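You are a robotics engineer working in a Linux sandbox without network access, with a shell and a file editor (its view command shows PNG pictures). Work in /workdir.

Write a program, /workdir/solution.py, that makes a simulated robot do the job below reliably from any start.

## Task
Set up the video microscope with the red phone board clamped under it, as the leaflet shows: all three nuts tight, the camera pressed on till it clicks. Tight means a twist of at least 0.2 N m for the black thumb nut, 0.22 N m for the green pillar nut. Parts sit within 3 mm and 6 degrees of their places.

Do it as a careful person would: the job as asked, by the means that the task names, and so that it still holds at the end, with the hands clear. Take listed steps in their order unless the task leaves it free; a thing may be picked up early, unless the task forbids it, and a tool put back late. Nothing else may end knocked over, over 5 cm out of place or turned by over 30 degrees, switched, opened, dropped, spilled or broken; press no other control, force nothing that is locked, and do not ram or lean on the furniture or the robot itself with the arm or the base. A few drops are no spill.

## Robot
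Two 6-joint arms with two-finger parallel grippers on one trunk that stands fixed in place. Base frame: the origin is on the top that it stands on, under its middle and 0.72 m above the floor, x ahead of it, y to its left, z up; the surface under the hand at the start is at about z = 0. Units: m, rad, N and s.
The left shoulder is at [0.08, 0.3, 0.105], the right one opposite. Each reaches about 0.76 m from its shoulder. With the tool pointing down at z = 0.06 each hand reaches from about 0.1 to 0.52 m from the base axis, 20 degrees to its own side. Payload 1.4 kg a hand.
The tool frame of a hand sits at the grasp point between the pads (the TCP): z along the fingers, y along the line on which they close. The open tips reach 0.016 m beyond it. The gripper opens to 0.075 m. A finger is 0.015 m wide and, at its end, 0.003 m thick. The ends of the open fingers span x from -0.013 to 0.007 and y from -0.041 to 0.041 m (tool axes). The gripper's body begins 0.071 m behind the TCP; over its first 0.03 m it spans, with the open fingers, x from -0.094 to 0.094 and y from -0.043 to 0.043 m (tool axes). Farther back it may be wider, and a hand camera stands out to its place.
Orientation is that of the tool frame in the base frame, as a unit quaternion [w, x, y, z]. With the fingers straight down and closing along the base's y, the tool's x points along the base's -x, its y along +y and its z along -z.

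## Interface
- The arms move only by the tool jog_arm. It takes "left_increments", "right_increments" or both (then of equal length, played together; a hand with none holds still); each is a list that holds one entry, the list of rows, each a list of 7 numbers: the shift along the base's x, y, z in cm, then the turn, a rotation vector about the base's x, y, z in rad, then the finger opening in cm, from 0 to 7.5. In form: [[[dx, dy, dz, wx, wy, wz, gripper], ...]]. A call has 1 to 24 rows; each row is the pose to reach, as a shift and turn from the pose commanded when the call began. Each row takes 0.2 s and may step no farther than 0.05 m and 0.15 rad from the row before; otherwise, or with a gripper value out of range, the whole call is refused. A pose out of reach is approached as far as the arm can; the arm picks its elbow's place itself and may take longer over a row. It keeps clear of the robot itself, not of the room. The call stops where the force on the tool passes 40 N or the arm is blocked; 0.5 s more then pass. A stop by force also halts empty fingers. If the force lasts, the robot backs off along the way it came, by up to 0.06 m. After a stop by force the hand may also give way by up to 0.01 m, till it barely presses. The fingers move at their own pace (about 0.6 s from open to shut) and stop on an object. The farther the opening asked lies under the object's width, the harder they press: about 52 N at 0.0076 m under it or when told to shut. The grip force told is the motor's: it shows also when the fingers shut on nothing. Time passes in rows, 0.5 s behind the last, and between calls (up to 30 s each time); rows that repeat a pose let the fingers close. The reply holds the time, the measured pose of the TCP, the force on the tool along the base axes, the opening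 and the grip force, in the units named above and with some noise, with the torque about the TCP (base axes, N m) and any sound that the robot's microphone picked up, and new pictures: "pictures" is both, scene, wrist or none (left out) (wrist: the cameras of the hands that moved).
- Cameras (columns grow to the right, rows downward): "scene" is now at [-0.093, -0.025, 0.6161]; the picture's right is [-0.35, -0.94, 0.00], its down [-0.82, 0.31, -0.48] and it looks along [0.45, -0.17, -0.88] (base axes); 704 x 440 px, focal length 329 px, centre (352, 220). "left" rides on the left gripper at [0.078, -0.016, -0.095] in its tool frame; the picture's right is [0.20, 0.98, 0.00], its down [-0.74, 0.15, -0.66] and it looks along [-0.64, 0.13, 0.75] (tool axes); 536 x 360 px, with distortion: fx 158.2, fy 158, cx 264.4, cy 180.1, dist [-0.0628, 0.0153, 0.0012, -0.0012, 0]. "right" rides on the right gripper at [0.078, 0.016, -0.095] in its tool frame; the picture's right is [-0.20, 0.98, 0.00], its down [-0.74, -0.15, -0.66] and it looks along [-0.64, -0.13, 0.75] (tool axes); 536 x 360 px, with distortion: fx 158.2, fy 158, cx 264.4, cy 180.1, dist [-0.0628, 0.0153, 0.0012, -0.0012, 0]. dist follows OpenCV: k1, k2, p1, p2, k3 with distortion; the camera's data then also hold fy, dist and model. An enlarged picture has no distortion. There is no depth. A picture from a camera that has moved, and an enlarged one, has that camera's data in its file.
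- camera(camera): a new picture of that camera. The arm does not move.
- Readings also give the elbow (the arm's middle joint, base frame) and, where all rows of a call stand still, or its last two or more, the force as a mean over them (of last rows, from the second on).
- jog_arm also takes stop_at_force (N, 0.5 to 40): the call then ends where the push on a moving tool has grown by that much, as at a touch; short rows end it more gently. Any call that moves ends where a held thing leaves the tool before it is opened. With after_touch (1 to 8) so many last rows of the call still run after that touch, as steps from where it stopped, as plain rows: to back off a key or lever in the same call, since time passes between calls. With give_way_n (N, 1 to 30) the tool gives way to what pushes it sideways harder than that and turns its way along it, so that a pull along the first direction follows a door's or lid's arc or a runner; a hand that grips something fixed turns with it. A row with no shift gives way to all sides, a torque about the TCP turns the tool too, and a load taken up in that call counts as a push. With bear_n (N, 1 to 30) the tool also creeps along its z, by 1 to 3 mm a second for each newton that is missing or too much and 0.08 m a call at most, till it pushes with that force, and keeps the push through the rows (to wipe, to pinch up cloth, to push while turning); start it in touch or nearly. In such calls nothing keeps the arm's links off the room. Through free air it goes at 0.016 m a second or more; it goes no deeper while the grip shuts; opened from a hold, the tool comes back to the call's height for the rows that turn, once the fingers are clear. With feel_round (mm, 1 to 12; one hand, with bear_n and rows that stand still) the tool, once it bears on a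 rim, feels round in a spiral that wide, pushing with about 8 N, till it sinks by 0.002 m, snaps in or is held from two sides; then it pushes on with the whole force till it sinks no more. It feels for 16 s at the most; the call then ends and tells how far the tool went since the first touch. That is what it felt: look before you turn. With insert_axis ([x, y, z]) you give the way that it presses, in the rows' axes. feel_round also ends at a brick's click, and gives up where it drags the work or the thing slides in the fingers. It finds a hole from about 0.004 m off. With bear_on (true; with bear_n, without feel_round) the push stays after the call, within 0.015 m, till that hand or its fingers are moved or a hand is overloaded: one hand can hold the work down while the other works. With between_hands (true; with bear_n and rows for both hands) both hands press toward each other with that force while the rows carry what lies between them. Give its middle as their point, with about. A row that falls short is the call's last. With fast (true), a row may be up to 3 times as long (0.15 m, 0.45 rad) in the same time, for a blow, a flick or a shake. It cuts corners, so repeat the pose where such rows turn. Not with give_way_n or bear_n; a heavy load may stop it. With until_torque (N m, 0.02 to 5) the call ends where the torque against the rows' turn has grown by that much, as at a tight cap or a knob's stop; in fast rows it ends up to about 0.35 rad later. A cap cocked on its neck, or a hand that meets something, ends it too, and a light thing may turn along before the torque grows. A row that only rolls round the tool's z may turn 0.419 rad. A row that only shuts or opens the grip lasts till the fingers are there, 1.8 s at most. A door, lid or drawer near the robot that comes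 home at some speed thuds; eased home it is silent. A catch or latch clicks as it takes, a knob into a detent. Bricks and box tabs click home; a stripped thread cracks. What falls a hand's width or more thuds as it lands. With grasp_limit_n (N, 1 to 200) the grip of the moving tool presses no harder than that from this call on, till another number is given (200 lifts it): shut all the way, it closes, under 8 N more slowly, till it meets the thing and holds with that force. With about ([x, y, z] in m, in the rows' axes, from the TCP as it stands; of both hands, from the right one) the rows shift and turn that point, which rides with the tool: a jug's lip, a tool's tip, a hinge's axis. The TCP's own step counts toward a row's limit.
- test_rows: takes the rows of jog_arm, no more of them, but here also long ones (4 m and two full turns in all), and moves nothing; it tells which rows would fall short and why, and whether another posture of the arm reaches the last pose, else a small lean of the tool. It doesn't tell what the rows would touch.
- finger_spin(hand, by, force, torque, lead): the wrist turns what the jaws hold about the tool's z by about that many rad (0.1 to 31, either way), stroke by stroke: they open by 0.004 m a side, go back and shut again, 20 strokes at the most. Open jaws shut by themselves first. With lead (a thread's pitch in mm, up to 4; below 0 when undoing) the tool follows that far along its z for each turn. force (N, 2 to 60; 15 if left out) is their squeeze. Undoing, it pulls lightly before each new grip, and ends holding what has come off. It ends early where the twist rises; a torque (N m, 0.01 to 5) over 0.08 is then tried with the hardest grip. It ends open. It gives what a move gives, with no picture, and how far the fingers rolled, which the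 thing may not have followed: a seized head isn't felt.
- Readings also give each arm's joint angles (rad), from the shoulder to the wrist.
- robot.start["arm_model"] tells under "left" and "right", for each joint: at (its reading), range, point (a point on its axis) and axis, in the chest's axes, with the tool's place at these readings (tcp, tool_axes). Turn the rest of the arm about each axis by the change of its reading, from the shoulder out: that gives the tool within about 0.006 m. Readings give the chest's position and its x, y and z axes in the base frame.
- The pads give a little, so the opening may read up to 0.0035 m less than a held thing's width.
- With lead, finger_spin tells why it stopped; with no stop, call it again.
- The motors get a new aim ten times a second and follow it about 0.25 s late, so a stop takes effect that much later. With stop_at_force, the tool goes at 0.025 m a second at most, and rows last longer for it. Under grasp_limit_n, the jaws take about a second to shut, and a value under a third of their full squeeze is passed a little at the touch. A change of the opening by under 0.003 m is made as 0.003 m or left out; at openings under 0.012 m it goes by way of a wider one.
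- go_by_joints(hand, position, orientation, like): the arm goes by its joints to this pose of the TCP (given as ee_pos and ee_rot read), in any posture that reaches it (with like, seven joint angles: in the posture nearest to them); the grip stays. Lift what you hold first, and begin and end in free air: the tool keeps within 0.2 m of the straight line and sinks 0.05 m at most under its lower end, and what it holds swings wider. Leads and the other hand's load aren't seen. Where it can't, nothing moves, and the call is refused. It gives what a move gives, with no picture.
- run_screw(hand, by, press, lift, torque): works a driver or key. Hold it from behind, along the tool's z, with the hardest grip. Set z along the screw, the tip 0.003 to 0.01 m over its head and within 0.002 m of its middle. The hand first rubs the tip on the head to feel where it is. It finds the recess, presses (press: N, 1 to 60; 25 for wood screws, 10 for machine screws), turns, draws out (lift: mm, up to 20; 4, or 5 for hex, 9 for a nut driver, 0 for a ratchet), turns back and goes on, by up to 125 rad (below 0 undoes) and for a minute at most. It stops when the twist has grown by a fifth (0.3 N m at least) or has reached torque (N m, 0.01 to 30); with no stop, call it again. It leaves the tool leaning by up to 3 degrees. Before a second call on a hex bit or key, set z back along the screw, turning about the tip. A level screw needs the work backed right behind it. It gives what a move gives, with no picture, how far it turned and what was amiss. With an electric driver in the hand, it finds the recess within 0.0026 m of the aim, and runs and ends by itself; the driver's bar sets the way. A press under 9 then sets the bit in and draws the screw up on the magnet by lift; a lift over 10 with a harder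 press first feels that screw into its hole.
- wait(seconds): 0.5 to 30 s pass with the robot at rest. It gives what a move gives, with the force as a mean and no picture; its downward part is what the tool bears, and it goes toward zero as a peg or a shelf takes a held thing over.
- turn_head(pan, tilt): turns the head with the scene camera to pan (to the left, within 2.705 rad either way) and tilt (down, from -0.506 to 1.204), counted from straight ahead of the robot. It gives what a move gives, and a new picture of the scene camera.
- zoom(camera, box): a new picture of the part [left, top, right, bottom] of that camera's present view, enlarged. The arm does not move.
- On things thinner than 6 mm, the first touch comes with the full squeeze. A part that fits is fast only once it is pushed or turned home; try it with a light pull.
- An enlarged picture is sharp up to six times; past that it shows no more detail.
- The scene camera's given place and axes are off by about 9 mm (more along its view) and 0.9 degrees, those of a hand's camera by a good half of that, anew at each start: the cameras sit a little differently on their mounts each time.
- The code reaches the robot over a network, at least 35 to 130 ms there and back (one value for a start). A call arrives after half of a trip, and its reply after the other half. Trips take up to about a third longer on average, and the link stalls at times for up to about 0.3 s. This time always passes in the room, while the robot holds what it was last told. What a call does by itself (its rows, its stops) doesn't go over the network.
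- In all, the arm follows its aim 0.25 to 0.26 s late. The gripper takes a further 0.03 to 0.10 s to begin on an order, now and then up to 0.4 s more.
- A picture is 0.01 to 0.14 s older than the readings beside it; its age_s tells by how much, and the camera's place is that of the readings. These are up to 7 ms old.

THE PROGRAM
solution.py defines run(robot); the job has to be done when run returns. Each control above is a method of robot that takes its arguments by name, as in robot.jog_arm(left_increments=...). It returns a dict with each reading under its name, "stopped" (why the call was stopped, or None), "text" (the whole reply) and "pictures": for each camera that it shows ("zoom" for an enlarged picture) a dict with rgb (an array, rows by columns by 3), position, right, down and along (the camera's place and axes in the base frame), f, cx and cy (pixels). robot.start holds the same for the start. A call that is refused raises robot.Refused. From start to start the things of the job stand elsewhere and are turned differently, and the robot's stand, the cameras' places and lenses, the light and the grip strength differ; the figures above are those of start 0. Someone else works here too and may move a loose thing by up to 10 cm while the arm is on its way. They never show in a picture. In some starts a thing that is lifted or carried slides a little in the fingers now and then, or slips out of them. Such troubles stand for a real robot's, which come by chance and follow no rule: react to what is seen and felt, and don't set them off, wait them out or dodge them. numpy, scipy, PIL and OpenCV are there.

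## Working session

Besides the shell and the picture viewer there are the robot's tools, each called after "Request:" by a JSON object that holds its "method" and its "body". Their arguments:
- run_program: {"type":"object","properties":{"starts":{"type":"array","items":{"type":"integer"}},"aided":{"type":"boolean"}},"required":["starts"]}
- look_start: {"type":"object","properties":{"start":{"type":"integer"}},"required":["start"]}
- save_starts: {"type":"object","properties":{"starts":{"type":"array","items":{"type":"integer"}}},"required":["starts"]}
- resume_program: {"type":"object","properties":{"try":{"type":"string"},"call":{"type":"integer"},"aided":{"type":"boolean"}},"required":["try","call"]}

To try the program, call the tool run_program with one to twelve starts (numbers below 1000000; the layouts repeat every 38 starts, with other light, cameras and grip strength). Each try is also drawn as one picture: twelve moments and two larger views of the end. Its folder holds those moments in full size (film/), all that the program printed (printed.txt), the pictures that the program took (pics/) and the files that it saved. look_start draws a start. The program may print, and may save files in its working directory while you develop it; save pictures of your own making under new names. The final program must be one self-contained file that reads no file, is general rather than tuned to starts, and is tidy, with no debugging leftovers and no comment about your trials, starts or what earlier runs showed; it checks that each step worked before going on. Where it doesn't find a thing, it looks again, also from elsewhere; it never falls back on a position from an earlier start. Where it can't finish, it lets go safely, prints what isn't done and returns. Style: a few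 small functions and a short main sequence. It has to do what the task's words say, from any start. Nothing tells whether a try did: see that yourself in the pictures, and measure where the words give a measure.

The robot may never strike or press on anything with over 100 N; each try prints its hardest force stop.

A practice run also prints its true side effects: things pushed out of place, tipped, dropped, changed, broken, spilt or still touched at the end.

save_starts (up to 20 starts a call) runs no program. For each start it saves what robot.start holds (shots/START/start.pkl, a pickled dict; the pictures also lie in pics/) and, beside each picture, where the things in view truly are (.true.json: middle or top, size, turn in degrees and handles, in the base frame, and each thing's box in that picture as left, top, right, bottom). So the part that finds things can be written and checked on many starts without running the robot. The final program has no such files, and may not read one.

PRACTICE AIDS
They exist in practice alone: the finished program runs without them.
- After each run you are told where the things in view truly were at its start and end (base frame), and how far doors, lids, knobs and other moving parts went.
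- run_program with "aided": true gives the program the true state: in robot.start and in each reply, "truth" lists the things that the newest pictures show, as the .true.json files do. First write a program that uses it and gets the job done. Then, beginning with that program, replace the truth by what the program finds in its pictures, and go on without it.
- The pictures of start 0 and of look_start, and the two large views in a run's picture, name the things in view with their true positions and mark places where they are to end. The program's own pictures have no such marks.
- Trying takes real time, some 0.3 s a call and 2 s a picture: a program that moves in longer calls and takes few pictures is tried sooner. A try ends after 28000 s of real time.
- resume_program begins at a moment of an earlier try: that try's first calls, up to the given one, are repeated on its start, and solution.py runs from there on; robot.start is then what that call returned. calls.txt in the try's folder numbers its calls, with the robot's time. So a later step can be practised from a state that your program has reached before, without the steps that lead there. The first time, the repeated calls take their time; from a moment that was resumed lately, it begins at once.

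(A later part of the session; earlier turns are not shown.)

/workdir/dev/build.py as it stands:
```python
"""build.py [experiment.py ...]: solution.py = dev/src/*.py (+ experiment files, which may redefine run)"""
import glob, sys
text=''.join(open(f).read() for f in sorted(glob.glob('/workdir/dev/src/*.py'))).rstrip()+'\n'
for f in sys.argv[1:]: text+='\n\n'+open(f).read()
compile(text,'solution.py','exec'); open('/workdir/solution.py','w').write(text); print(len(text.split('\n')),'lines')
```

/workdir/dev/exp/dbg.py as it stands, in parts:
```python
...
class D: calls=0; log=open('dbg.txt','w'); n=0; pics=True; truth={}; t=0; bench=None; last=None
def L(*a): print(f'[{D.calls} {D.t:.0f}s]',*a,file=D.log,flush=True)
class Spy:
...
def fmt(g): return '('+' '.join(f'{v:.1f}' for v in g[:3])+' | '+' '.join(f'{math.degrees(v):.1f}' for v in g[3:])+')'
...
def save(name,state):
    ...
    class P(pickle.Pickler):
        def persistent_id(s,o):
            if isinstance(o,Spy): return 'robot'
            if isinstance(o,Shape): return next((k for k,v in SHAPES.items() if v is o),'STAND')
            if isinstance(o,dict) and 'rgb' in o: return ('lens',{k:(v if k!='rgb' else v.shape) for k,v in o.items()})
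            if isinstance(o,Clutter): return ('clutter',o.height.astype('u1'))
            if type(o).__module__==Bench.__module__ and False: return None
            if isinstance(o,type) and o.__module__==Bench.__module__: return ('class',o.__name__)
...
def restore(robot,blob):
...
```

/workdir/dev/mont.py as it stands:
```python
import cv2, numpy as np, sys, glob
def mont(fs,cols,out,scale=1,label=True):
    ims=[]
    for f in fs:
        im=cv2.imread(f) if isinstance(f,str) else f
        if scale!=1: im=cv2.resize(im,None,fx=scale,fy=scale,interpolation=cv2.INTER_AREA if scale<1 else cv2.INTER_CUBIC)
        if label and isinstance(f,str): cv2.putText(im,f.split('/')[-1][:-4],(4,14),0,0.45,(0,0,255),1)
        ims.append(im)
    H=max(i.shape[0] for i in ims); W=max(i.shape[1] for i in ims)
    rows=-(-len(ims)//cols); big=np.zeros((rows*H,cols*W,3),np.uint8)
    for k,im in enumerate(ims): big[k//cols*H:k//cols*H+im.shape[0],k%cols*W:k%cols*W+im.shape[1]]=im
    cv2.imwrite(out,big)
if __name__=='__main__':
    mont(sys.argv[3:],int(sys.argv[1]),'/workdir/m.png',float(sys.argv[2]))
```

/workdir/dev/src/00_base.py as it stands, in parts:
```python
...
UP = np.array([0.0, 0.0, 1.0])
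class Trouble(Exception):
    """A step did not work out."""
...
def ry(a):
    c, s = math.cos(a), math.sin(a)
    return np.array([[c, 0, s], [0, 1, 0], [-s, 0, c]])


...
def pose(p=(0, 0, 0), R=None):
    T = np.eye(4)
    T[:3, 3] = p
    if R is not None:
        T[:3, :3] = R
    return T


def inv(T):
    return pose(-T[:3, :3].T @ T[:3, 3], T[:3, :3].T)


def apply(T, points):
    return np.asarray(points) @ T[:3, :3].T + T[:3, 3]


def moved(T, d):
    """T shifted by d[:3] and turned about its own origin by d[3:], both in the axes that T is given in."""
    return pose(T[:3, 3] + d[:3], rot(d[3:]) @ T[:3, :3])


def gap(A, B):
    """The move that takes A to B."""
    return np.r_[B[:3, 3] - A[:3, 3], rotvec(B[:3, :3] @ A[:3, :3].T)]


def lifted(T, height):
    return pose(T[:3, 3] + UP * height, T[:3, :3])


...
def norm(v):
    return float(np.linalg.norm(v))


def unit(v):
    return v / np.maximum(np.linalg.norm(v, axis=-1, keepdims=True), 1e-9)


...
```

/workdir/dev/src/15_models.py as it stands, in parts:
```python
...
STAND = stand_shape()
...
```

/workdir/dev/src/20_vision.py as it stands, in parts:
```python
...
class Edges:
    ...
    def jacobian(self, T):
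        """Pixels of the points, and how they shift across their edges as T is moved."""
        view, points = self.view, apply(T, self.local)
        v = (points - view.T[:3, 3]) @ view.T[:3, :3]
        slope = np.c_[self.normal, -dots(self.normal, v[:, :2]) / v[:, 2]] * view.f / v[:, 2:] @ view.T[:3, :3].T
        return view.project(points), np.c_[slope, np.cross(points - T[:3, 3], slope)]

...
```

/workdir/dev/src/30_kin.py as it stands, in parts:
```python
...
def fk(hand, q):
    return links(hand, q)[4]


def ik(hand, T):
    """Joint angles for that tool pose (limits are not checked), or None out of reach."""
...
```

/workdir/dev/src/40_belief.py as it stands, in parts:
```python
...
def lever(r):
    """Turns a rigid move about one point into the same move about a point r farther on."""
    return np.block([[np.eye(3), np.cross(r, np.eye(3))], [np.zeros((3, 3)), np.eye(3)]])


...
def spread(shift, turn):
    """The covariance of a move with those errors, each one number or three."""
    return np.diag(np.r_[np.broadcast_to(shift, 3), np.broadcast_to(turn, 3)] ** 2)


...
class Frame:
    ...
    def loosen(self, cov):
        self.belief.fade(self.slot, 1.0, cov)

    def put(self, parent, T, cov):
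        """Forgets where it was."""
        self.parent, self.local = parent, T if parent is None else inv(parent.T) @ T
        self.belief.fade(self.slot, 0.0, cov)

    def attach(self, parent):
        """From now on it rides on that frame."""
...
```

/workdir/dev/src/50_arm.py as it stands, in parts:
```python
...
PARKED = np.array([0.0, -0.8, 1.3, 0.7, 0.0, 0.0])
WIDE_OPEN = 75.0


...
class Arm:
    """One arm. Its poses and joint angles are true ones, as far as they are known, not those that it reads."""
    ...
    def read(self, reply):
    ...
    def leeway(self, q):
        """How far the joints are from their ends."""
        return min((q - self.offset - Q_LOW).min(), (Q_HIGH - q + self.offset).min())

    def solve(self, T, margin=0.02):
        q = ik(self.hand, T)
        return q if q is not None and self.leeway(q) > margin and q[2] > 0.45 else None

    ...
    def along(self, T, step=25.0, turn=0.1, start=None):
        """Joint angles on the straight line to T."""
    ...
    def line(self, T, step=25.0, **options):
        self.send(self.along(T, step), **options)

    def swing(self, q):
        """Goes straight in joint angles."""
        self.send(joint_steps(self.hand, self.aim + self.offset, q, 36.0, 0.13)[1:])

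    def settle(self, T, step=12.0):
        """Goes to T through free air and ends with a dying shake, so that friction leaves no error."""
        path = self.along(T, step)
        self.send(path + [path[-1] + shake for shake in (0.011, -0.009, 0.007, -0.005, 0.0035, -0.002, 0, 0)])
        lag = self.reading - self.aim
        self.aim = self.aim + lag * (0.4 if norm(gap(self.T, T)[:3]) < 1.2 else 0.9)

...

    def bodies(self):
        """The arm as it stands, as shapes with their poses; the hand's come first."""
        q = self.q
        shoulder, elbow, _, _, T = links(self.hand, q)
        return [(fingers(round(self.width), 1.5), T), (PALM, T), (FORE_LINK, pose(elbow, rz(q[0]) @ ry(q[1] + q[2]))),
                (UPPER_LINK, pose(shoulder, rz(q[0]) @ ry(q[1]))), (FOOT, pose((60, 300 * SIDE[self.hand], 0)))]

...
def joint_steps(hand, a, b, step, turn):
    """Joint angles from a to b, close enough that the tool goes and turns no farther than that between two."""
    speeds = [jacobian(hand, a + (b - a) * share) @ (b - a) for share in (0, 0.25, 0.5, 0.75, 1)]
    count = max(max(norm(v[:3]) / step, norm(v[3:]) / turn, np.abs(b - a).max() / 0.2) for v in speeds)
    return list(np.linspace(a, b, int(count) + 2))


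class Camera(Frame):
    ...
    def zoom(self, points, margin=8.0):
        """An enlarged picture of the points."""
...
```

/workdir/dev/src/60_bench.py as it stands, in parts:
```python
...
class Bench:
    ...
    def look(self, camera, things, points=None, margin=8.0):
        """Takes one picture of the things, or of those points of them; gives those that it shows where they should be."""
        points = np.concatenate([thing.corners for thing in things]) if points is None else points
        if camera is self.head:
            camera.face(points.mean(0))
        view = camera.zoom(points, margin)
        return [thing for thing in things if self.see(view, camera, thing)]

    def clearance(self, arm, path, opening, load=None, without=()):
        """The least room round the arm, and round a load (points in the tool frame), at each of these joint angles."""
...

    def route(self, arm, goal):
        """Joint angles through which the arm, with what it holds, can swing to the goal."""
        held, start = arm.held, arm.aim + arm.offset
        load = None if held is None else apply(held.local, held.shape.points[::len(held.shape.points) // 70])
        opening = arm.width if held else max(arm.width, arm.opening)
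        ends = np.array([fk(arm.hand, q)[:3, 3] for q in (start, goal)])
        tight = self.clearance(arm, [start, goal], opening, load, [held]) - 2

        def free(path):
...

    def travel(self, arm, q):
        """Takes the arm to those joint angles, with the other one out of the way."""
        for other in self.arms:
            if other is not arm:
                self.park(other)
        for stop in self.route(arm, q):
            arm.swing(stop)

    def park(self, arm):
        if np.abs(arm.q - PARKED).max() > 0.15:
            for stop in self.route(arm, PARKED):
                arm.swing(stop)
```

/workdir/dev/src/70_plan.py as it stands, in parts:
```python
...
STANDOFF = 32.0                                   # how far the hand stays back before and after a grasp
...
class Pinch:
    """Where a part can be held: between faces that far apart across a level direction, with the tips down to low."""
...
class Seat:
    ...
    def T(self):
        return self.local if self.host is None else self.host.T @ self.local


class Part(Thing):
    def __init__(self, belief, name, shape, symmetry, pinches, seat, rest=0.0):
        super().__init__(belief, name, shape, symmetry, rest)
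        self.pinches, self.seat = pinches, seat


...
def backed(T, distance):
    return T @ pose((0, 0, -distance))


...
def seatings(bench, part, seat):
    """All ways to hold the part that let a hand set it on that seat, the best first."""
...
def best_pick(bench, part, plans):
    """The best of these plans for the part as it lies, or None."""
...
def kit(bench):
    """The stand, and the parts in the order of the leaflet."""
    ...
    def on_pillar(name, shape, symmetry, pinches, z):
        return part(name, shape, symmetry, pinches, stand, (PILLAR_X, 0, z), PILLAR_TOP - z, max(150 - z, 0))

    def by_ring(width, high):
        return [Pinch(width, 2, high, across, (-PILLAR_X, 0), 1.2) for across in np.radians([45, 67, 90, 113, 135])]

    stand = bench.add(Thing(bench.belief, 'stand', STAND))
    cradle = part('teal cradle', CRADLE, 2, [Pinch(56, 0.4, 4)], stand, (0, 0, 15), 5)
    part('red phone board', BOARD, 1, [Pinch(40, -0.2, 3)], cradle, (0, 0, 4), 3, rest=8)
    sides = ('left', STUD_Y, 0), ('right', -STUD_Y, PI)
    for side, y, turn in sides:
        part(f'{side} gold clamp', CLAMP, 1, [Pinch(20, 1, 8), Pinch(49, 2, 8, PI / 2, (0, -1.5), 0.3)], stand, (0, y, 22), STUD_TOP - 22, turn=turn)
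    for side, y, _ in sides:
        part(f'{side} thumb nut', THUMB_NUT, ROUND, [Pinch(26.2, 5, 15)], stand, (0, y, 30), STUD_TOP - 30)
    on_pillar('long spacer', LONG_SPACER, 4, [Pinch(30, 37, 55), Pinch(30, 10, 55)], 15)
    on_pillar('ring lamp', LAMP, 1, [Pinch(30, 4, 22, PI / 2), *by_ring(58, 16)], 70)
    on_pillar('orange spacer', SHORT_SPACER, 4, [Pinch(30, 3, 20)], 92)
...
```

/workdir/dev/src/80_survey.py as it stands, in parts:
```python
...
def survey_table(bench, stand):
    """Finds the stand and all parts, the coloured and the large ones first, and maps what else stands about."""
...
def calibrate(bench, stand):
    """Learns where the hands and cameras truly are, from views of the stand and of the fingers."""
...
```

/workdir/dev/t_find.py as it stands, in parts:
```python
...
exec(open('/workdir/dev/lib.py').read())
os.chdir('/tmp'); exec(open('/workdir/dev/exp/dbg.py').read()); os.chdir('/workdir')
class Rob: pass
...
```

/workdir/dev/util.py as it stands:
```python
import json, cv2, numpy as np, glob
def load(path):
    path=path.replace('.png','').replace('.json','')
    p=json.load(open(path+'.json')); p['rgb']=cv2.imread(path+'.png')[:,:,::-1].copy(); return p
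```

```bash
cd /workdir && grep -v -e 'find merit' -e '17s\] see' runs/016_start0/dbg.txt | cut -c1-165 | awk '!/TRUTH/ || NR>40' | head -52; ls runs/016_start0/s00{18,19,20,21,28,29}.jpg; python3 dev/mont.py 3 0.8 runs/016_start0/s00{19,20,21,24,28,29}.jpg
```

```text
[26 17s] left joint err mrad [0. 0. 0. 0. 0. 0.] sd [15. 15. 18. 35. 35. 50.] cam [ 77.95 -16.31 -94.66]
[26 17s] right joint err mrad [0. 0. 0. 0. 0. 0.] sd [15. 15. 18. 35. 35. 50.] cam [ 77.49  15.26 -95.45]
[26 17s] head (2.0 2.8 5.0 | 0.1 -0.4 0.3)
[31 52s] see#20 l stand: ok sc 0.90 n 547 moved (-6.9 9.3 -1.2 | -1.6 2.9 3.3) sd (12.5 15.1 9.5 | 2.5 2.1 3.0) px/mm 1.3
[32 52s] see#21 l fingers: ok sc 0.86 n 297 moved (-0.0 -0.2 -0.2 | -0.0 0.1 0.2) sd (0.2 0.3 0.3 | 0.3 0.2 0.3) px/mm 2.6
[34 56s] see#22 l stand: ok sc 0.91 n 587 moved (2.1 -0.7 1.2 | -0.4 0.3 0.2) sd (3.0 2.2 2.2 | 0.4 0.5 0.5) px/mm 1.4
[35 56s] see#23 l fingers: ok sc 0.78 n 337 moved (-0.0 0.1 -0.0 | -0.1 -0.1 -0.0) sd (0.2 0.2 0.2 | 0.2 0.2 0.2) px/mm 2.6
[37 59s] see#24 l stand: ok sc 0.94 n 481 moved (4.3 2.1 0.5 | -0.0 0.2 0.3) sd (2.6 1.8 2.0 | 0.3 0.4 0.4) px/mm 1.1
[38 59s] see#25 l fingers: ok sc 0.86 n 330 moved (0.0 0.1 -0.0 | -0.0 -0.0 -0.0) sd (0.2 0.2 0.2 | 0.2 0.2 0.2) px/mm 2.6
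[40 62s] see#26 l stand: ok sc 0.95 n 433 moved (-1.4 -0.4 0.8 | -0.2 -0.1 -0.1) sd (2.1 1.7 1.5 | 0.4 0.3 0.4) px/mm 1.1
[41 62s] see#27 l fingers: ok sc 0.84 n 332 moved (0.0 -0.0 0.0 | -0.1 -0.1 -0.1) sd (0.2 0.2 0.2 | 0.2 0.2 0.2) px/mm 2.6
[42 62s] see#28 r fingers: ok sc 0.78 n 340 moved (-2.6 4.6 -0.1 | 0.0 0.3 0.4) sd (4.5 4.6 4.5 | 0.4 0.4 0.4) px/mm 2.6
[45 70s] see#29 r stand: ok sc 0.91 n 488 moved (10.5 7.0 5.5 | 1.1 -0.7 -2.3) sd (17.0 14.3 9.9 | 2.3 2.4 2.9) px/mm 1.1
[46 70s] see#30 r fingers: ok sc 0.96 n 291 moved (0.1 0.2 -0.1 | 0.1 0.0 -0.0) sd (0.3 0.2 0.3 | 0.3 0.3 0.3) px/mm 2.5
[48 72s] see#31 r stand: ok sc 0.96 n 497 moved (0.4 -0.5 -1.2 | -0.0 -0.2 -0.1) sd (2.5 2.1 1.4 | 0.4 0.4 0.5) px/mm 1.1
[49 72s] see#32 r fingers: ok sc 0.96 n 295 moved (-0.0 0.1 -0.0 | 0.1 0.0 -0.0) sd (0.2 0.2 0.2 | 0.2 0.2 0.2) px/mm 2.5
[51 73s] see#33 r stand: ok sc 0.92 n 510 moved (0.2 1.0 0.6 | 0.1 0.0 -0.1) sd (2.1 1.8 1.3 | 0.3 0.4 0.4) px/mm 1.2
[52 73s] see#34 r fingers: ok sc 0.96 n 295 moved (-0.0 0.0 0.0 | 0.0 -0.0 0.0) sd (0.2 0.2 0.2 | 0.2 0.2 0.2) px/mm 2.5
[54 74s] see#35 r stand: ok sc 0.91 n 514 moved (-0.1 0.4 0.2 | 0.0 0.1 -0.0) sd (0.8 0.8 0.5 | 0.2 0.2 0.3) px/mm 1.2
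[55 74s] see#36 r fingers: ok sc 0.96 n 295 moved (-0.0 -0.0 0.0 | 0.0 -0.0 0.0) sd (0.2 0.2 0.2 | 0.2 0.2 0.2) px/mm 2.5
[55 74s] left joint err mrad [-22.  17. -10.  -2. -44.  45.] sd [3. 4. 5. 4. 3. 4.] cam [ 74.36 -16.68 -97.72]
[55 74s] right joint err mrad [ -5.   0.   5.  11. -10. -47.] sd [6. 5. 4. 4. 4. 5.] cam [ 78.8   10.88 -92.69]
[55 74s] head (0.8 2.9 5.0 | 0.1 -0.9 -0.4)
[56 74s] TRUTH red phone board at [354.  78.   8.] err (-2.6 -2.0 -0.0 | 0.0 0.0 -0.5)
[56 74s] TRUTH left gold clamp at [448.  58.   0.] err (-1.2 -2.0 -0.0 | 0.0 0.0 -0.5)
[56 74s] TRUTH right gold clamp at [408. 166.   0.] err (-1.4 -2.0 -0.0 | 0.0 0.0 0.2)
[56 74s] TRUTH left thumb nut at [110. 125.   0.] err (-0.7 -2.2 0.0 | 0.0 0.0 3.4)
[56 74s] TRUTH right thumb nut at [202.  78.   0.] err (-1.2 -2.4 0.0 | 0.0 0.0 -3.2)
[56 74s] TRUTH long spacer at [272. 127.   0.] err (-0.6 -2.2 -0.0 | 0.0 0.0 0.5)
[56 74s] TRUTH ring lamp at [ 131. -143.    0.] err (-2.1 -2.0 0.0 | 0.0 0.0 -0.4)
[56 74s] TRUTH orange spacer at [ 60. 132.   0.] err (-1.2 -1.5 -0.0 | 0.0 0.0 -0.2)
[56 74s] TRUTH focus arm at [ 252. -234.    0.] err (-1.1 -2.2 0.0 | 0.0 0.0 0.3)
[56 74s] TRUTH monitor bracket at [ 143. -355.    0.] err (-1.8 -2.1 0.0 | 0.0 0.0 0.2)
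[56 74s] TRUTH washer at [ 421. -223.    0.] err (-1.4 -2.6 -0.0 | 0.0 0.0 1.4)
[56 74s] TRUTH green nut at [ 217. -459.    0.] err (-1.9 -2.9 0.0 | 0.0 0.0 3.3)
[56 74s] TRUTH zoom lens at [ 475. -346.    0.] err (-0.5 -3.5 -0.0 | 0.0 0.0 -1.1)
[56 74s] TRUTH blue camera at [ 350. -321.    0.] err (-1.6 -2.5 -0.0 | 0.0 0.0 -5.3)
[56 74s] TRUTH monitor at [532. 140.   4.] err (-1.3 -2.1 -0.0 | 0.0 0.0 -0.0)
[56 74s] Traceback (most recent call last):
  File "solution.py", line 1430, in run
    save('cal',(bench,stand,parts))
    ~~~~^^^^^^^^^^^^^^^^^^^^^^^^^^^
  File "solution.py", line 1401, in save
    f=io.BytesIO(); P(f,2).dump(state); open(f'ck_{name}_{D.calls}.z','wb').write(zlib.compress(f.getvalue())); L('CHECKPOINT',name,D.calls)
                    ~~~~~~~~~~~^^^^^^^
  File "solution.py", line 1397, in persistent_id
    if isinstance(o,dict) and 'rgb' in o: return ('lens',{k:(v if k!='rgb' else v.shape) for k,v in o.items()})
                                                                                ^^^^^^^
AttributeError: 'tuple' object has no attribute 'shape'

runs/016_start0/s0018.jpg
runs/016_start0/s0019.jpg
runs/016_start0/s0020.jpg
runs/016_start0/s0021.jpg
runs/016_start0/s0028.jpg
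runs/016_start0/s0029.jpg
```

View /workdir/m.png

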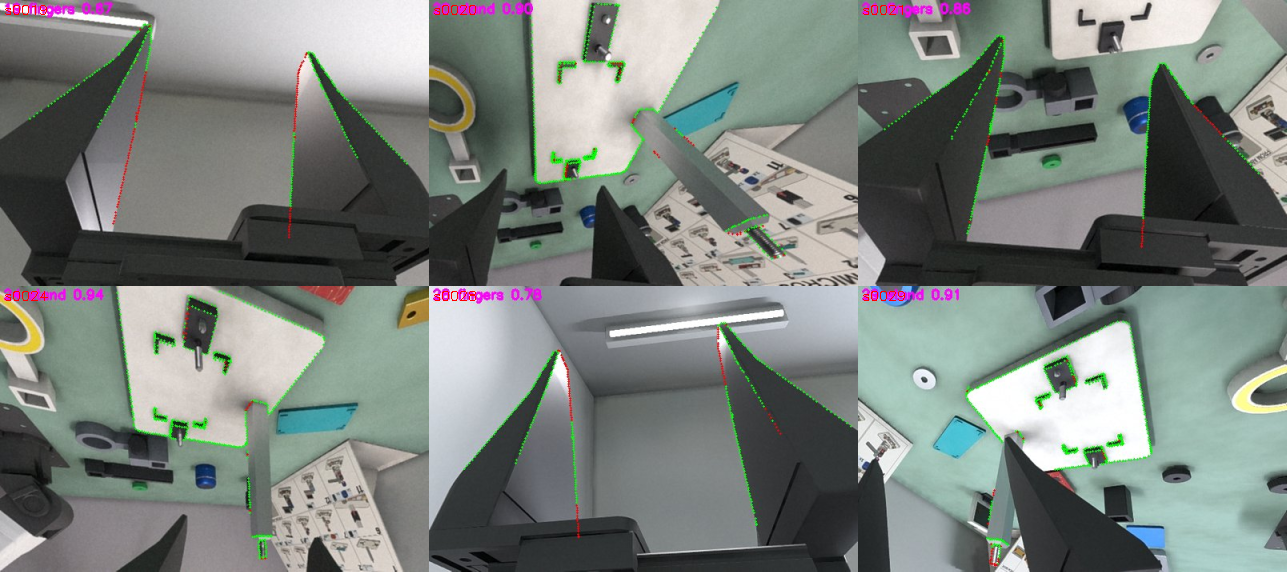

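```bash
cd /workdir
python3 - <<'EOF'
p='/workdir/dev/src/50_arm.py'; s=open(p).read()
a=s.index("    def settle("); b=s.index("    def bodies(")
s=s[:a]+'''    def settle(self, T, within=0.6):
        """Goes to T through free air. A dying shake at the end keeps friction from leaving an error."""
        for _ in range(3):
            path = self.along(T, 12.0)
            self.send(path + [path[-1] + shake for shake in SHAKE])
            miss = norm(gap(self.T, T)[:3])
            self.aim = self.aim + (self.reading - self.aim) * (0.4 if miss < 1.2 else 0.9)
            if miss < within:
                break

    def relax(self):
        """Stops pushing."""
        self.line(self.T, 6.0)

    def grip(self, opening):
        self.opening = opening
        self.send([self.aim + self.offset] * 4)

'''+s[b:]
s=s.replace("WIDE_OPEN = 75.0\n","STIFFNESS = np.array([80, 80, 80, 10, 10, 10]) * 1000.0                # of the joints, in N mm per rad\nSHAKE = 0.011, -0.009, 0.007, -0.005, 0.0035, -0.002, 0, 0\nWIDE_OPEN = 75.0\n")
open(p,'w').write(s)
p='/workdir/dev/src/70_plan.py'; s=open(p).read()
s=s.replace("Pinch(40, -0.2, 3)","Pinch(40, -0.6, 3)")
s=s.replace("self.pinches, self.seat = pinches, seat","self.pinches, self.seat, self.seated = pinches, seat, False")
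open(p,'w').write(s)
p='/workdir/dev/exp/dbg.py'; s=open(p).read()
s=s.replace("if isinstance(o,dict) and 'rgb' in o: return","if isinstance(o,dict) and hasattr(o.get('rgb'),'shape'): return")
s=s.replace("if isinstance(o,Clutter): return ('clutter',o.height.astype('u1'))","if isinstance(o,Clutter): return ('clutter',o.height.astype('u1'))")
s+='''
_settle=Arm.settle
def settle(self,T,*a,**k):
    n=D.calls; _settle(self,T,*a,**k); L('  settle',self.hand[0],D.calls-n,'calls, miss',fmt(gap(T,self.T)),'F',self.force)
Arm.settle=settle
_grip=Arm.grip
def grip(self,*a,**k):
    _grip(self,*a,**k); L('  grip',a,f'width {self.width:.1f} squeeze {self.squeeze}')
Arm.grip=grip
def plan_str(part,pl): return f"{pl.arm.hand} pinch {part.pinches.index(pl.pinch)} tilt {math.degrees(math.asin(-pl.grasp[2,0])):.0f} drop {pl.drop:.0f} cost {pl.cost:.1f}"
def snap(bench,name,pts,cam=None):
    v=(cam or bench.head).zoom(pts,15); cv2.imwrite(name+'.jpg',np.clip(v.rgb,0,255).astype('u1')[:,:,::-1])
'''
open(p,'w').write(s)
EOF
cat > dev/src/85_skills.py <<'EOF'
# ---------------------------------------------------------------- picking and placing

IN_HAND = spread((0.8, 0.2, 0.8), (0.006, 0.02, 0.006))


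def take_hold(part, plan):
    """Shuts the fingers on the part, which centres it between them."""
    arm = plan.arm
    arm.grip(0)
    if abs(arm.width + 1 - plan.pinch.width) > 3.5:
        raise Trouble(f'the fingers did not shut on the {part.name}')
    x, _, z, _, pitch, _ = gap(pose(), inv(part.T @ plan.grasp) @ arm.T)
    local = inv(plan.grasp @ pose((x, 0, z), ry(pitch)))
    part.put(arm, arm.T @ local, lever(local[:3, 3]) @ IN_HAND @ lever(local[:3, 3]).T)
    arm.held = part


def fetch(bench, part, plan):
    """Picks the part up from where it lies."""
    arm = plan.arm
    part.local = part.local @ plan.pick_turn
    arm.opening = min(plan.pinch.width + 13, WIDE_OPEN)
    bench.travel(arm, ik(arm.hand, backed(part.T @ plan.grasp, STANDOFF)))
    for distance in (14, 0):
        part.loosen(spread((1, 1, 0), (0, 0, 0.02)))
        if not bench.look(arm.camera, [part]):
            raise Trouble(f'the {part.name} is not where it was')
        arm.settle(backed(part.T @ plan.grasp, distance), 0.8 + distance)
    take_hold(part, plan)
    arm.line(lifted(arm.aimed, STANDOFF), 8.0)
    bench.look(arm.camera, [part])


def watch(bench, part, seat):
    """Looks at the held part and what it is to go on, from the hand and from the head."""
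    spot, arm = seat.T[:3, 3] + UP * seat.entry, part.parent
    marks = [t for t in bench.things if t.shape is STAND or getattr(t, 'seated', False) and t.shape.distance(apply(inv(t.T), spot[None]))[0] < 45]
    bench.look(arm.camera, marks[:1])
    near = np.r_[part.corners, spot + np.array([(-20, -20, -15), (20, 20, -15), (-20, 20, -15), (20, -20, -15)])]
    return [part in bench.look(camera, [*marks, part], near) for camera in (arm.camera, bench.head)]


def over(part, goal, height):
    """The tool's pose that holds the part that high over its goal."""
    return lifted(goal, height) @ inv(part.local)


def lower(arm, part, goal, end):
    """Lets the part down till it is end mm over its goal, with a light push and, where it catches, a growing wiggle."""
    caught = 0
    while caught < 5:
        height = part.T[2, 3] - goal[2, 3]
        if height < end + 0.8:
            return True
        start, tool = arm.aimed, over(part, goal, max(height - 10, end - 3))
        path = arm.along(tool, 2.5)
        for k in range(16 if caught else 0):
            swing = 0.9 * caught * min(1, (k + 1) / 3, (15 - k) / 5)
            shift = np.array([math.cos(k * 1.2), math.sin(k * 1.2), 0, 0, 0, 0.012 * math.cos(k * 2.1)]) * swing
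            path.append(ik(arm.hand, moved(lifted(goal, max(height - 5, end - 3)), shift) @ inv(part.local)))
        arm.send([q + 0.004 * (-1) ** k for k, q in enumerate(path)] + path[-1:])
        caught = caught + 1 if part.T[2, 3] - goal[2, 3] > height - 1.5 else 0
    return False


def let_go(arm, part, plan, host):
    arm.relax()
    part.attach(host)
    arm.held = None
    arm.grip(plan.pinch.width + 8)


def deliver(bench, part, plan, seat):
    """Carries the held part to its seat and lowers it there."""
    arm = plan.arm
    bench.travel(arm, ik(arm.hand, over(part, seat.T @ plan.seat_turn, seat.entry + 14)))
    for rise in (4, 3):
        watch(bench, part, seat)
        arm.settle(over(part, seat.T @ plan.seat_turn, seat.entry + rise))
    if not lower(arm, part, seat.T @ plan.seat_turn, plan.drop):
        raise Trouble(f'the {part.name} does not go down')


def check(bench, part, plan, seat):
    arm = plan.arm
    arm.line(backed(arm.aimed, STANDOFF), 8.0)
    part.put(seat.host, seat.T @ plan.seat_turn, spread((0.5, 0.5, 1 + plan.drop / 3), 0.01))
    seen = bench.look(arm.camera, [seat.host, part]) + bench.look(bench.head, [part])
    part.seated = part in seen
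EOF
cat > dev/exp/main1.py <<'EOF'
_lower=lower
def lower(arm,part,goal,end):
    _s=arm.send
    def send(path,**k):
        _s(path,**k); L('    lower: part-goal',fmt(gap(goal,part.T)),'aim-tool',fmt(gap(arm.T,arm.aimed)),'F',arm.force,len(path),'rows')
    arm.send=send
    try: return _lower(arm,part,goal,end)
    finally: del arm.send
def fit_part(bench,part):
    plan=best_pick(bench,part,seatings(bench,part,part.seat))
    if plan is None: raise Trouble('no plan for '+part.name)
    L('=====',part.name,plan_str(part,plan)); seat=part.seat
    fetch(bench,part,plan); L('in hand',fmt(gap(inv(plan.grasp),part.local))); deliver(bench,part,plan,seat); L('in hand',fmt(gap(inv(plan.grasp),part.local)))
    let_go(plan.arm,part,plan,seat.host); check(bench,part,plan,seat); L('RESULT',part.name,part.seated,fmt(gap(seat.T@plan.seat_turn,part.T)))
def run(robot):
    robot=Spy(robot)
    try:
        if BLOB: bench,stand,parts=restore(robot,BLOB); D.calls=CALL
        else:
            bench=Bench(robot); stand,parts=kit(bench)
            for a in bench.arms: rise(a)
            survey_table(bench,stand); calibrate(bench,stand)
        for k,part in enumerate(parts):
            if part.seated or k not in TODO: continue
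            save(str(k),(bench,stand,parts)); fit_part(bench,part)
        save('end',(bench,stand,parts))
    except Exception: L(traceback.format_exc()); print(traceback.format_exc()[-400:])
EOF
cat > dev/go.py <<'EOF'
"""go.py MAIN 'python settings' [checkpoint file]"""
import sys,base64,subprocess,re
t='BLOB=None\n'
if len(sys.argv)>3: t=f"BLOB={base64.b64encode(open(sys.argv[3],'rb').read())!r}\nCALL={re.findall(r'_(\d+)\.z',sys.argv[3])[0]}\n"
open('/tmp/cfg.py','w').write(t+sys.argv[2]+'\n')
subprocess.run(['python3','/workdir/dev/build.py','/workdir/dev/exp/dbg.py',f'/workdir/dev/exp/{sys.argv[1]}.py','/tmp/cfg.py'])
EOF
python3 dev/go.py main1 'TODO=range(4)'
```

```text
1559 lines
```

Request:
{"method": "run_program", "body": {"starts": [0], "aided": true}}

```text
start 0: the program ran to its end; ended at 74 s after 52 calls; force stops 0; side effects: none; picture: runs/017_start0/film.png
truly, at the start (base frame, m): teal board cradle middle [0.459, -0.101, 0.004], turned -153.0 degrees; red phone board middle [0.354, 0.078, 0.01], turned -87.0 degrees; gold board clamp middle [0.449, 0.059, 0.004], turned -140.0 degrees; gold board clamp middle [0.407, 0.166, 0.004], turned -5.0 degrees; long black spacer middle [0.272, 0.127, 0.028], turned 99.0 degrees; short orange spacer middle [0.06, 0.132, 0.01], turned -96.0 degrees; white ring lamp middle [0.134, -0.095, 0.011], turned 176.0 degrees; grey focus arm middle [0.205, -0.234, 0.02], turned -90.0 degrees; black zoom lens middle [0.475, -0.346, 0.043], turned -148.0 degrees; black monitor bracket middle [0.207, -0.359, 0.012], turned -4.0 degrees; thick silver washer middle [0.421, -0.223, 0.003], turned 121.0 degrees; small white monitor middle [0.532, 0.14, 0.043], turned -81.0 degrees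; black thumb nut middle [0.202, 0.078, 0.008], turned -40.0 degrees; black thumb nut middle [0.11, 0.125, 0.008], turned 57.0 degrees; blue microscope camera middle [0.35, -0.321, 0.02], turned -67.0 degrees; red thumb nut middle [0.39, 0.345, 0.008], turned -90.0 degrees
truly, at the end (base frame, m): teal board cradle middle [0.459, -0.101, 0.004], turned -153.0 degrees; red phone board middle [0.354, 0.078, 0.01], turned -87.0 degrees; gold board clamp middle [0.449, 0.059, 0.004], turned -140.0 degrees; gold board clamp middle [0.407, 0.166, 0.004], turned -5.0 degrees; long black spacer middle [0.272, 0.127, 0.028], turned 99.0 degrees; short orange spacer middle [0.06, 0.132, 0.01], turned -96.0 degrees; white ring lamp middle [0.134, -0.095, 0.011], turned 176.0 degrees; grey focus arm middle [0.205, -0.234, 0.02], turned -90.0 degrees; black zoom lens middle [0.475, -0.346, 0.043], turned -148.0 degrees; black monitor bracket middle [0.207, -0.359, 0.012], turned -4.0 degrees; thick silver washer middle [0.421, -0.223, 0.003], turned 121.0 degrees; small white monitor middle [0.532, 0.14, 0.043], turned -81.0 degrees; black thumb nut middle [0.202, 0.078, 0.008], turned -40.0 degrees; black thumb nut middle [0.11, 0.125, 0.008], turned 57.0 degrees; blue microscope camera middle [0.35, -0.321, 0.02], turned -67.0 degrees; green pillar nut middle [0.217, -0.459, 0.008], turned 144.0 degrees
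l(arm, ik(arm.hand, backed(part.T @ plan.grasp, STANDOFF)))
    ~~~~~~~~~~~~^^^^^^^^^^^^^^^^^^^^^^^^^^^^^^^^^^^^^^^^^^^^^^^^^^^^^^^^^^
  File "solution.py", line 1099, in travel
    for stop in self.route(arm, q):
                ~~~~~~~~~~^^^^^^^^
  File "solution.py", line 1092, in route
    raise Trouble('there is no clear way for the arm')
<run_path>.Trouble: there is no clear way for the arm
```

```bash
cd /workdir && cat > dev/ck.py <<'EOF'
exec(open('/workdir/dev/lib.py').read())
os.chdir('/tmp'); exec(open('/workdir/dev/exp/dbg.py').read()); os.chdir('/workdir')
class Rob: pass
def load_ck(f): return restore(Rob(),base64.b64encode(open(f,'rb').read()))
EOF
cat > /tmp/t.py <<'EOF'
exec(open('/workdir/dev/ck.py').read())
bench,stand,parts=load_ck(glob.glob('runs/017_start0/ck_0*')[0]); part=parts[0]
t0=time.time(); plan=best_pick(bench,part,seatings(bench,part,part.seat)); print(plan_str(part,plan),time.time()-t0); arm=plan.arm
arm.opening=69
T=backed(part.T@plan.pick_turn@plan.grasp,STANDOFF); q=ik(arm.hand,T); print(T,q,arm.q,[a.q for a in bench.arms])
print(bench.clearance(arm,[arm.q,q],75),bench.clearance(arm,[q],69))
for d in range(0,120,10):
    U=lifted(T,d); qq=arm.solve(U); print(d,qq is not None and bench.clearance(arm,[qq],75))
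EOF
python3 /tmp/t.py; grep ===== runs/017_start0/dbg.txt
```

```text
right pinch 0 tilt 10 drop 0 cost 1.4 0.06794285774230957
[[  -0.88   -0.45    0.16  452.32]
 [  -0.45    0.89    0.08 -107.08]
 [  -0.17   -0.     -0.98   48.91]
 [   0.      0.      0.      1.  ]] [ 0.46  0.68  1.19  1.09 -0.   -0.01] [ 0.36 -0.39  1.96  1.09  0.07 -0.69] [array([ 0.  , -0.8 ,  1.3 ,  0.7 , -0.01,  0.  ]), array([ 0.36, -0.39,  1.96,  1.09,  0.07, -0.69])]
[40.    3.21] [3.21]
0 [3.21]
10 [0.62]
20 [3.9]
30 [6.42]
40 [-0.65]
50 [5.73]
60 [12.11]
70 [17.34]
80 [20.87]
90 [23.25]
100 False
110 False
[52 74s] ===== teal cradle right pinch 0 tilt 10 drop 0 cost 1.4
```

```bash
cd /workdir && python3 - <<'EOF'
p='/workdir/dev/src/60_bench.py'; s=open(p).read()
a=s.index("    def route("); b=s.index("    def travel(")
s=s[:a]+'''    def travel(self, arm, q):
        """Takes the arm to those joint angles, with the other one out of the way."""
        for other in self.arms:
            if other is not arm:
                self.park(other)
        arm.swing(*Route(self, arm, q).find())

    def park(self, arm):
        if np.abs(arm.q - PARKED).max() > 0.15:
            arm.swing(*Route(self, arm, PARKED).find())


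class Route:
    """The search for a way along which an arm, with what it holds, can swing to a goal."""

    def __init__(self, bench, arm, goal):
        self.bench, self.arm, self.ends = bench, arm, [arm.aim + arm.offset, goal]
        self.load = None if arm.held is None else apply(arm.held.local, arm.held.shape.points[::len(arm.held.shape.points) // 70])
        self.chance, self.checked = np.random.default_rng(0), {}
        self.tight = self.room(self.ends) - 2

    def room(self, path):
        arm = self.arm
        room = self.bench.clearance(arm, path, arm.width if arm.held else max(arm.width, arm.opening), self.load, [arm.held])
        return np.where([arm.leeway(q) > 0.015 and q[2] > 0.44 for q in path], room, np.minimum(room, 0))

    def tips(self, path):
        return np.array([fk(self.arm.hand, q)[:3, 3] for q in path])

    def free(self, path):
        """Where there is room enough; near its ends the way may be as tight as they are."""
        away = np.linalg.norm(self.tips(path)[:, None] - self.tips(self.ends), axis=2)
        return self.room(path) > np.minimum((self.tight + 0.15 * away).min(1), 22)

    def climb(self, q):
        """Short steps from q toward ever more room."""
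        steps = []
        for _ in range(10):
            J = jacobian(self.arm.hand, q) * np.array([[1], [1], [1], [160], [160], [160]])
            tries = q + (unit(self.chance.normal(size=(40, 6)) + (0, 0, 1, 0, 0, 0)) * 20) @ np.linalg.inv(J.T @ J + 900 * np.eye(6)) @ J.T
            room = self.room(tries)
            q = tries[room.argmax()]
            steps.append(q)
            if room.max() > 34:
                break
        return steps

    def shortest(self, nodes):
        """The shortest chain of nodes from the first to the second with all its links free, or None."""
        spots = np.c_[np.array(nodes) * (60, 60, 60, 60, 60, 40), self.tips(nodes)]
        cost = np.linalg.norm(spots[:, None] - spots, axis=2) ** 1.05 + 40
        while True:
            for (a, b), free in self.checked.items():
                cost[a, b] = cost[b, a] = cost[a, b] if free else np.inf
            before, chain = dijkstra(cost, indices=1, return_predecessors=True)[1], [0]
            if before[0] < 0:
                return None
            while chain[-1] != 1:
                chain.append(before[chain[-1]])
            for link in zip(chain, chain[1:]):
                if link not in self.checked:
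                    self.checked[link] = self.free(joint_steps(self.arm.hand, nodes[link[0]], nodes[link[1]], 12.0, 0.1)).all()
                if not self.checked[link]:
                    break
            else:
                return [nodes[k] for k in chain[1:]]

    def find(self):
        nodes = list(self.ends)
        for attempt in range(4):
            stops = []
            for end in self.ends:
                steps = self.climb(end)
                tucked = np.r_[steps[-1][0], -0.45, 1.2, 1.2, 0, steps[-1][5]]
                stops += steps + [steps[-1] + share * (tucked - steps[-1]) - (0, rise, 0, 0, 0, 0) + self.chance.normal(0, 0.1 * attempt, 6)
                                  for share in (0, 0.2, 0.45, 0.9) for rise in (0, 0.15, 0.35) if share or rise]
            nodes += [q for q, free in zip(stops, self.free(stops)) if free]
            way = self.shortest(nodes)
            if way:
                return way
        raise Trouble('there is no clear way for the arm')


'''
open(p,'w').write(s)
p='/workdir/dev/src/50_arm.py'; s=open(p).read()
s=s.replace('''    def swing(self, q):
        """Goes straight in joint angles."""
        self.send(joint_steps(self.hand, self.aim + self.offset, q, 36.0, 0.13)[1:])
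''','''    def swing(self, *stops):
        """Goes straight in joint angles from each stop to the next, slowing down at each."""
        path = [self.aim + self.offset]
        for stop in stops:
            steps = joint_steps(self.hand, path[-1], stop, 32.0, 0.13)
            path += [(3 * steps[0] + steps[1]) / 4, *steps[1:-1], (steps[-2] + 3 * stop) / 4, stop]
        self.send(path[1:])
''')
open(p,'w').write(s)
EOF
cat >> /tmp/t.py <<'EOF'
t0=time.time(); R=Route(bench,arm,q); w=R.find(); print(np.array(w),R.tips(w),R.room(w),time.time()-t0,len(R.checked))
EOF
python3 /tmp/t.py | tail -14; python3 dev/go.py main1 'TODO=range(4)' runs/017_start0/ck_0*
```

```text
10 [0.62]
20 [3.9]
30 [6.42]
40 [-0.65]
50 [5.73]
60 [12.11]
70 [17.34]
80 [20.87]
90 [23.25]
100 False
110 False
[[ 0.15  0.47  1.01  1.48 -0.51  0.  ]
 [ 0.46  0.68  1.19  1.09 -0.   -0.01]] [[ 418.59 -163.59  200.92]
 [ 452.32 -107.08   48.91]] [34.99  3.21] 0.21388888359069824 10
1594 lines
```

```bash
cd /workdir && python3 - <<'EOF'
p='/workdir/dev/src/60_bench.py'; s=open(p).read()
s=s.replace("* 20) @ np.linalg.inv(J.T @ J + 900 * np.eye(6)) @ J.T","* 22) @ J @ np.linalg.inv(J.T @ J + 900 * np.eye(6))")
open(p,'w').write(s)
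EOF
python3 /tmp/t.py | tail -6; python3 dev/go.py main1 'TODO=range(4)' runs/017_start0/ck_0*
```

```text
110 False
[[ 0.44  0.49  0.9   1.37  0.02 -0.63]
 [ 0.43  0.73  1.06  1.2  -0.07 -0.23]
 [ 0.46  0.68  1.19  1.09 -0.   -0.01]] [[ 462.79 -143.46  207.07]
 [ 461.44 -115.41   62.61]
 [ 452.32 -107.08   48.91]] [37.24 21.04  3.21] 0.5404684543609619 44
1594 lines
```

Request:
{"method": "resume_program", "body": {"try": "017_start0", "call": 52, "aided": true}}

```text
start 0: the program ran to its end; ended at 184 s after 61 calls; force stops 0; side effects: none; picture: runs/018_start0/film.png
truly, at the start (base frame, m): teal board cradle middle [0.459, -0.101, 0.004], turned -153.0 degrees; red phone board middle [0.354, 0.078, 0.01], turned -87.0 degrees; gold board clamp middle [0.449, 0.059, 0.004], turned -140.0 degrees; gold board clamp middle [0.407, 0.166, 0.004], turned -5.0 degrees; long black spacer middle [0.272, 0.127, 0.028], turned 99.0 degrees; short orange spacer middle [0.06, 0.132, 0.01], turned -96.0 degrees; white ring lamp middle [0.134, -0.095, 0.011], turned 176.0 degrees; grey focus arm middle [0.205, -0.234, 0.02], turned -90.0 degrees; black zoom lens middle [0.475, -0.346, 0.043], turned -148.0 degrees; black monitor bracket middle [0.207, -0.359, 0.012], turned -4.0 degrees; thick silver washer middle [0.421, -0.223, 0.003], turned 121.0 degrees; small white monitor middle [0.532, 0.14, 0.043], turned -81.0 degrees; black thumb nut middle [0.202, 0.078, 0.008], turned -40.0 degrees; black thumb nut middle [0.11, 0.125, 0.008], turned 57.0 degrees; blue microscope camera middle [0.35, -0.321, 0.02], turned -67.0 degrees; red thumb nut middle [0.39, 0.345, 0.008], turned -90.0 degrees
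truly, at the end (base frame, m): teal board cradle middle [0.277, -0.085, 0.02], turned -90.0 degrees; red phone board middle [0.277, -0.086, 0.023], turned -90.0 degrees; gold board clamp middle [0.449, 0.059, 0.004], turned -140.0 degrees; gold board clamp middle [0.407, 0.166, 0.004], turned -5.0 degrees; long black spacer middle [0.272, 0.127, 0.028], turned 99.0 degrees; short orange spacer middle [0.06, 0.132, 0.01], turned -96.0 degrees; white ring lamp middle [0.134, -0.095, 0.011], turned 176.0 degrees; grey focus arm middle [0.205, -0.234, 0.02], turned -90.0 degrees; black zoom lens middle [0.475, -0.346, 0.043], turned -148.0 degrees; black monitor bracket middle [0.207, -0.359, 0.012], turned -4.0 degrees; thick silver washer middle [0.421, -0.223, 0.003], turned 121.0 degrees; small white monitor middle [0.532, 0.14, 0.043], turned -81.0 degrees; black thumb nut middle [0.202, 0.078, 0.008], turned -40.0 degrees; black thumb nut middle [0.11, 0.125, 0.008], turned 57.0 degrees; blue microscope camera middle [0.35, -0.321, 0.02], turned -67.0 degrees; microscope base middle [0.302, -0.085, 0.099], turned -90.0 degrees
k (most recent call last):
  File "solution.py", line 1586, in run
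    save(str(k),(bench,stand,parts)); fit_part(bench,part)
                                      ~~~~~~~~^^^^^^^^^^^^
  File "solution.py", line 1572, in fit_part
    if plan is None: raise Trouble('no plan for '+part.name)
                     ^^^^^^^^^^^^^^^^^^^^^^^^^^^^^^^^^^^^^^^
<run_path>.Trouble: no plan for left gold clamp
```

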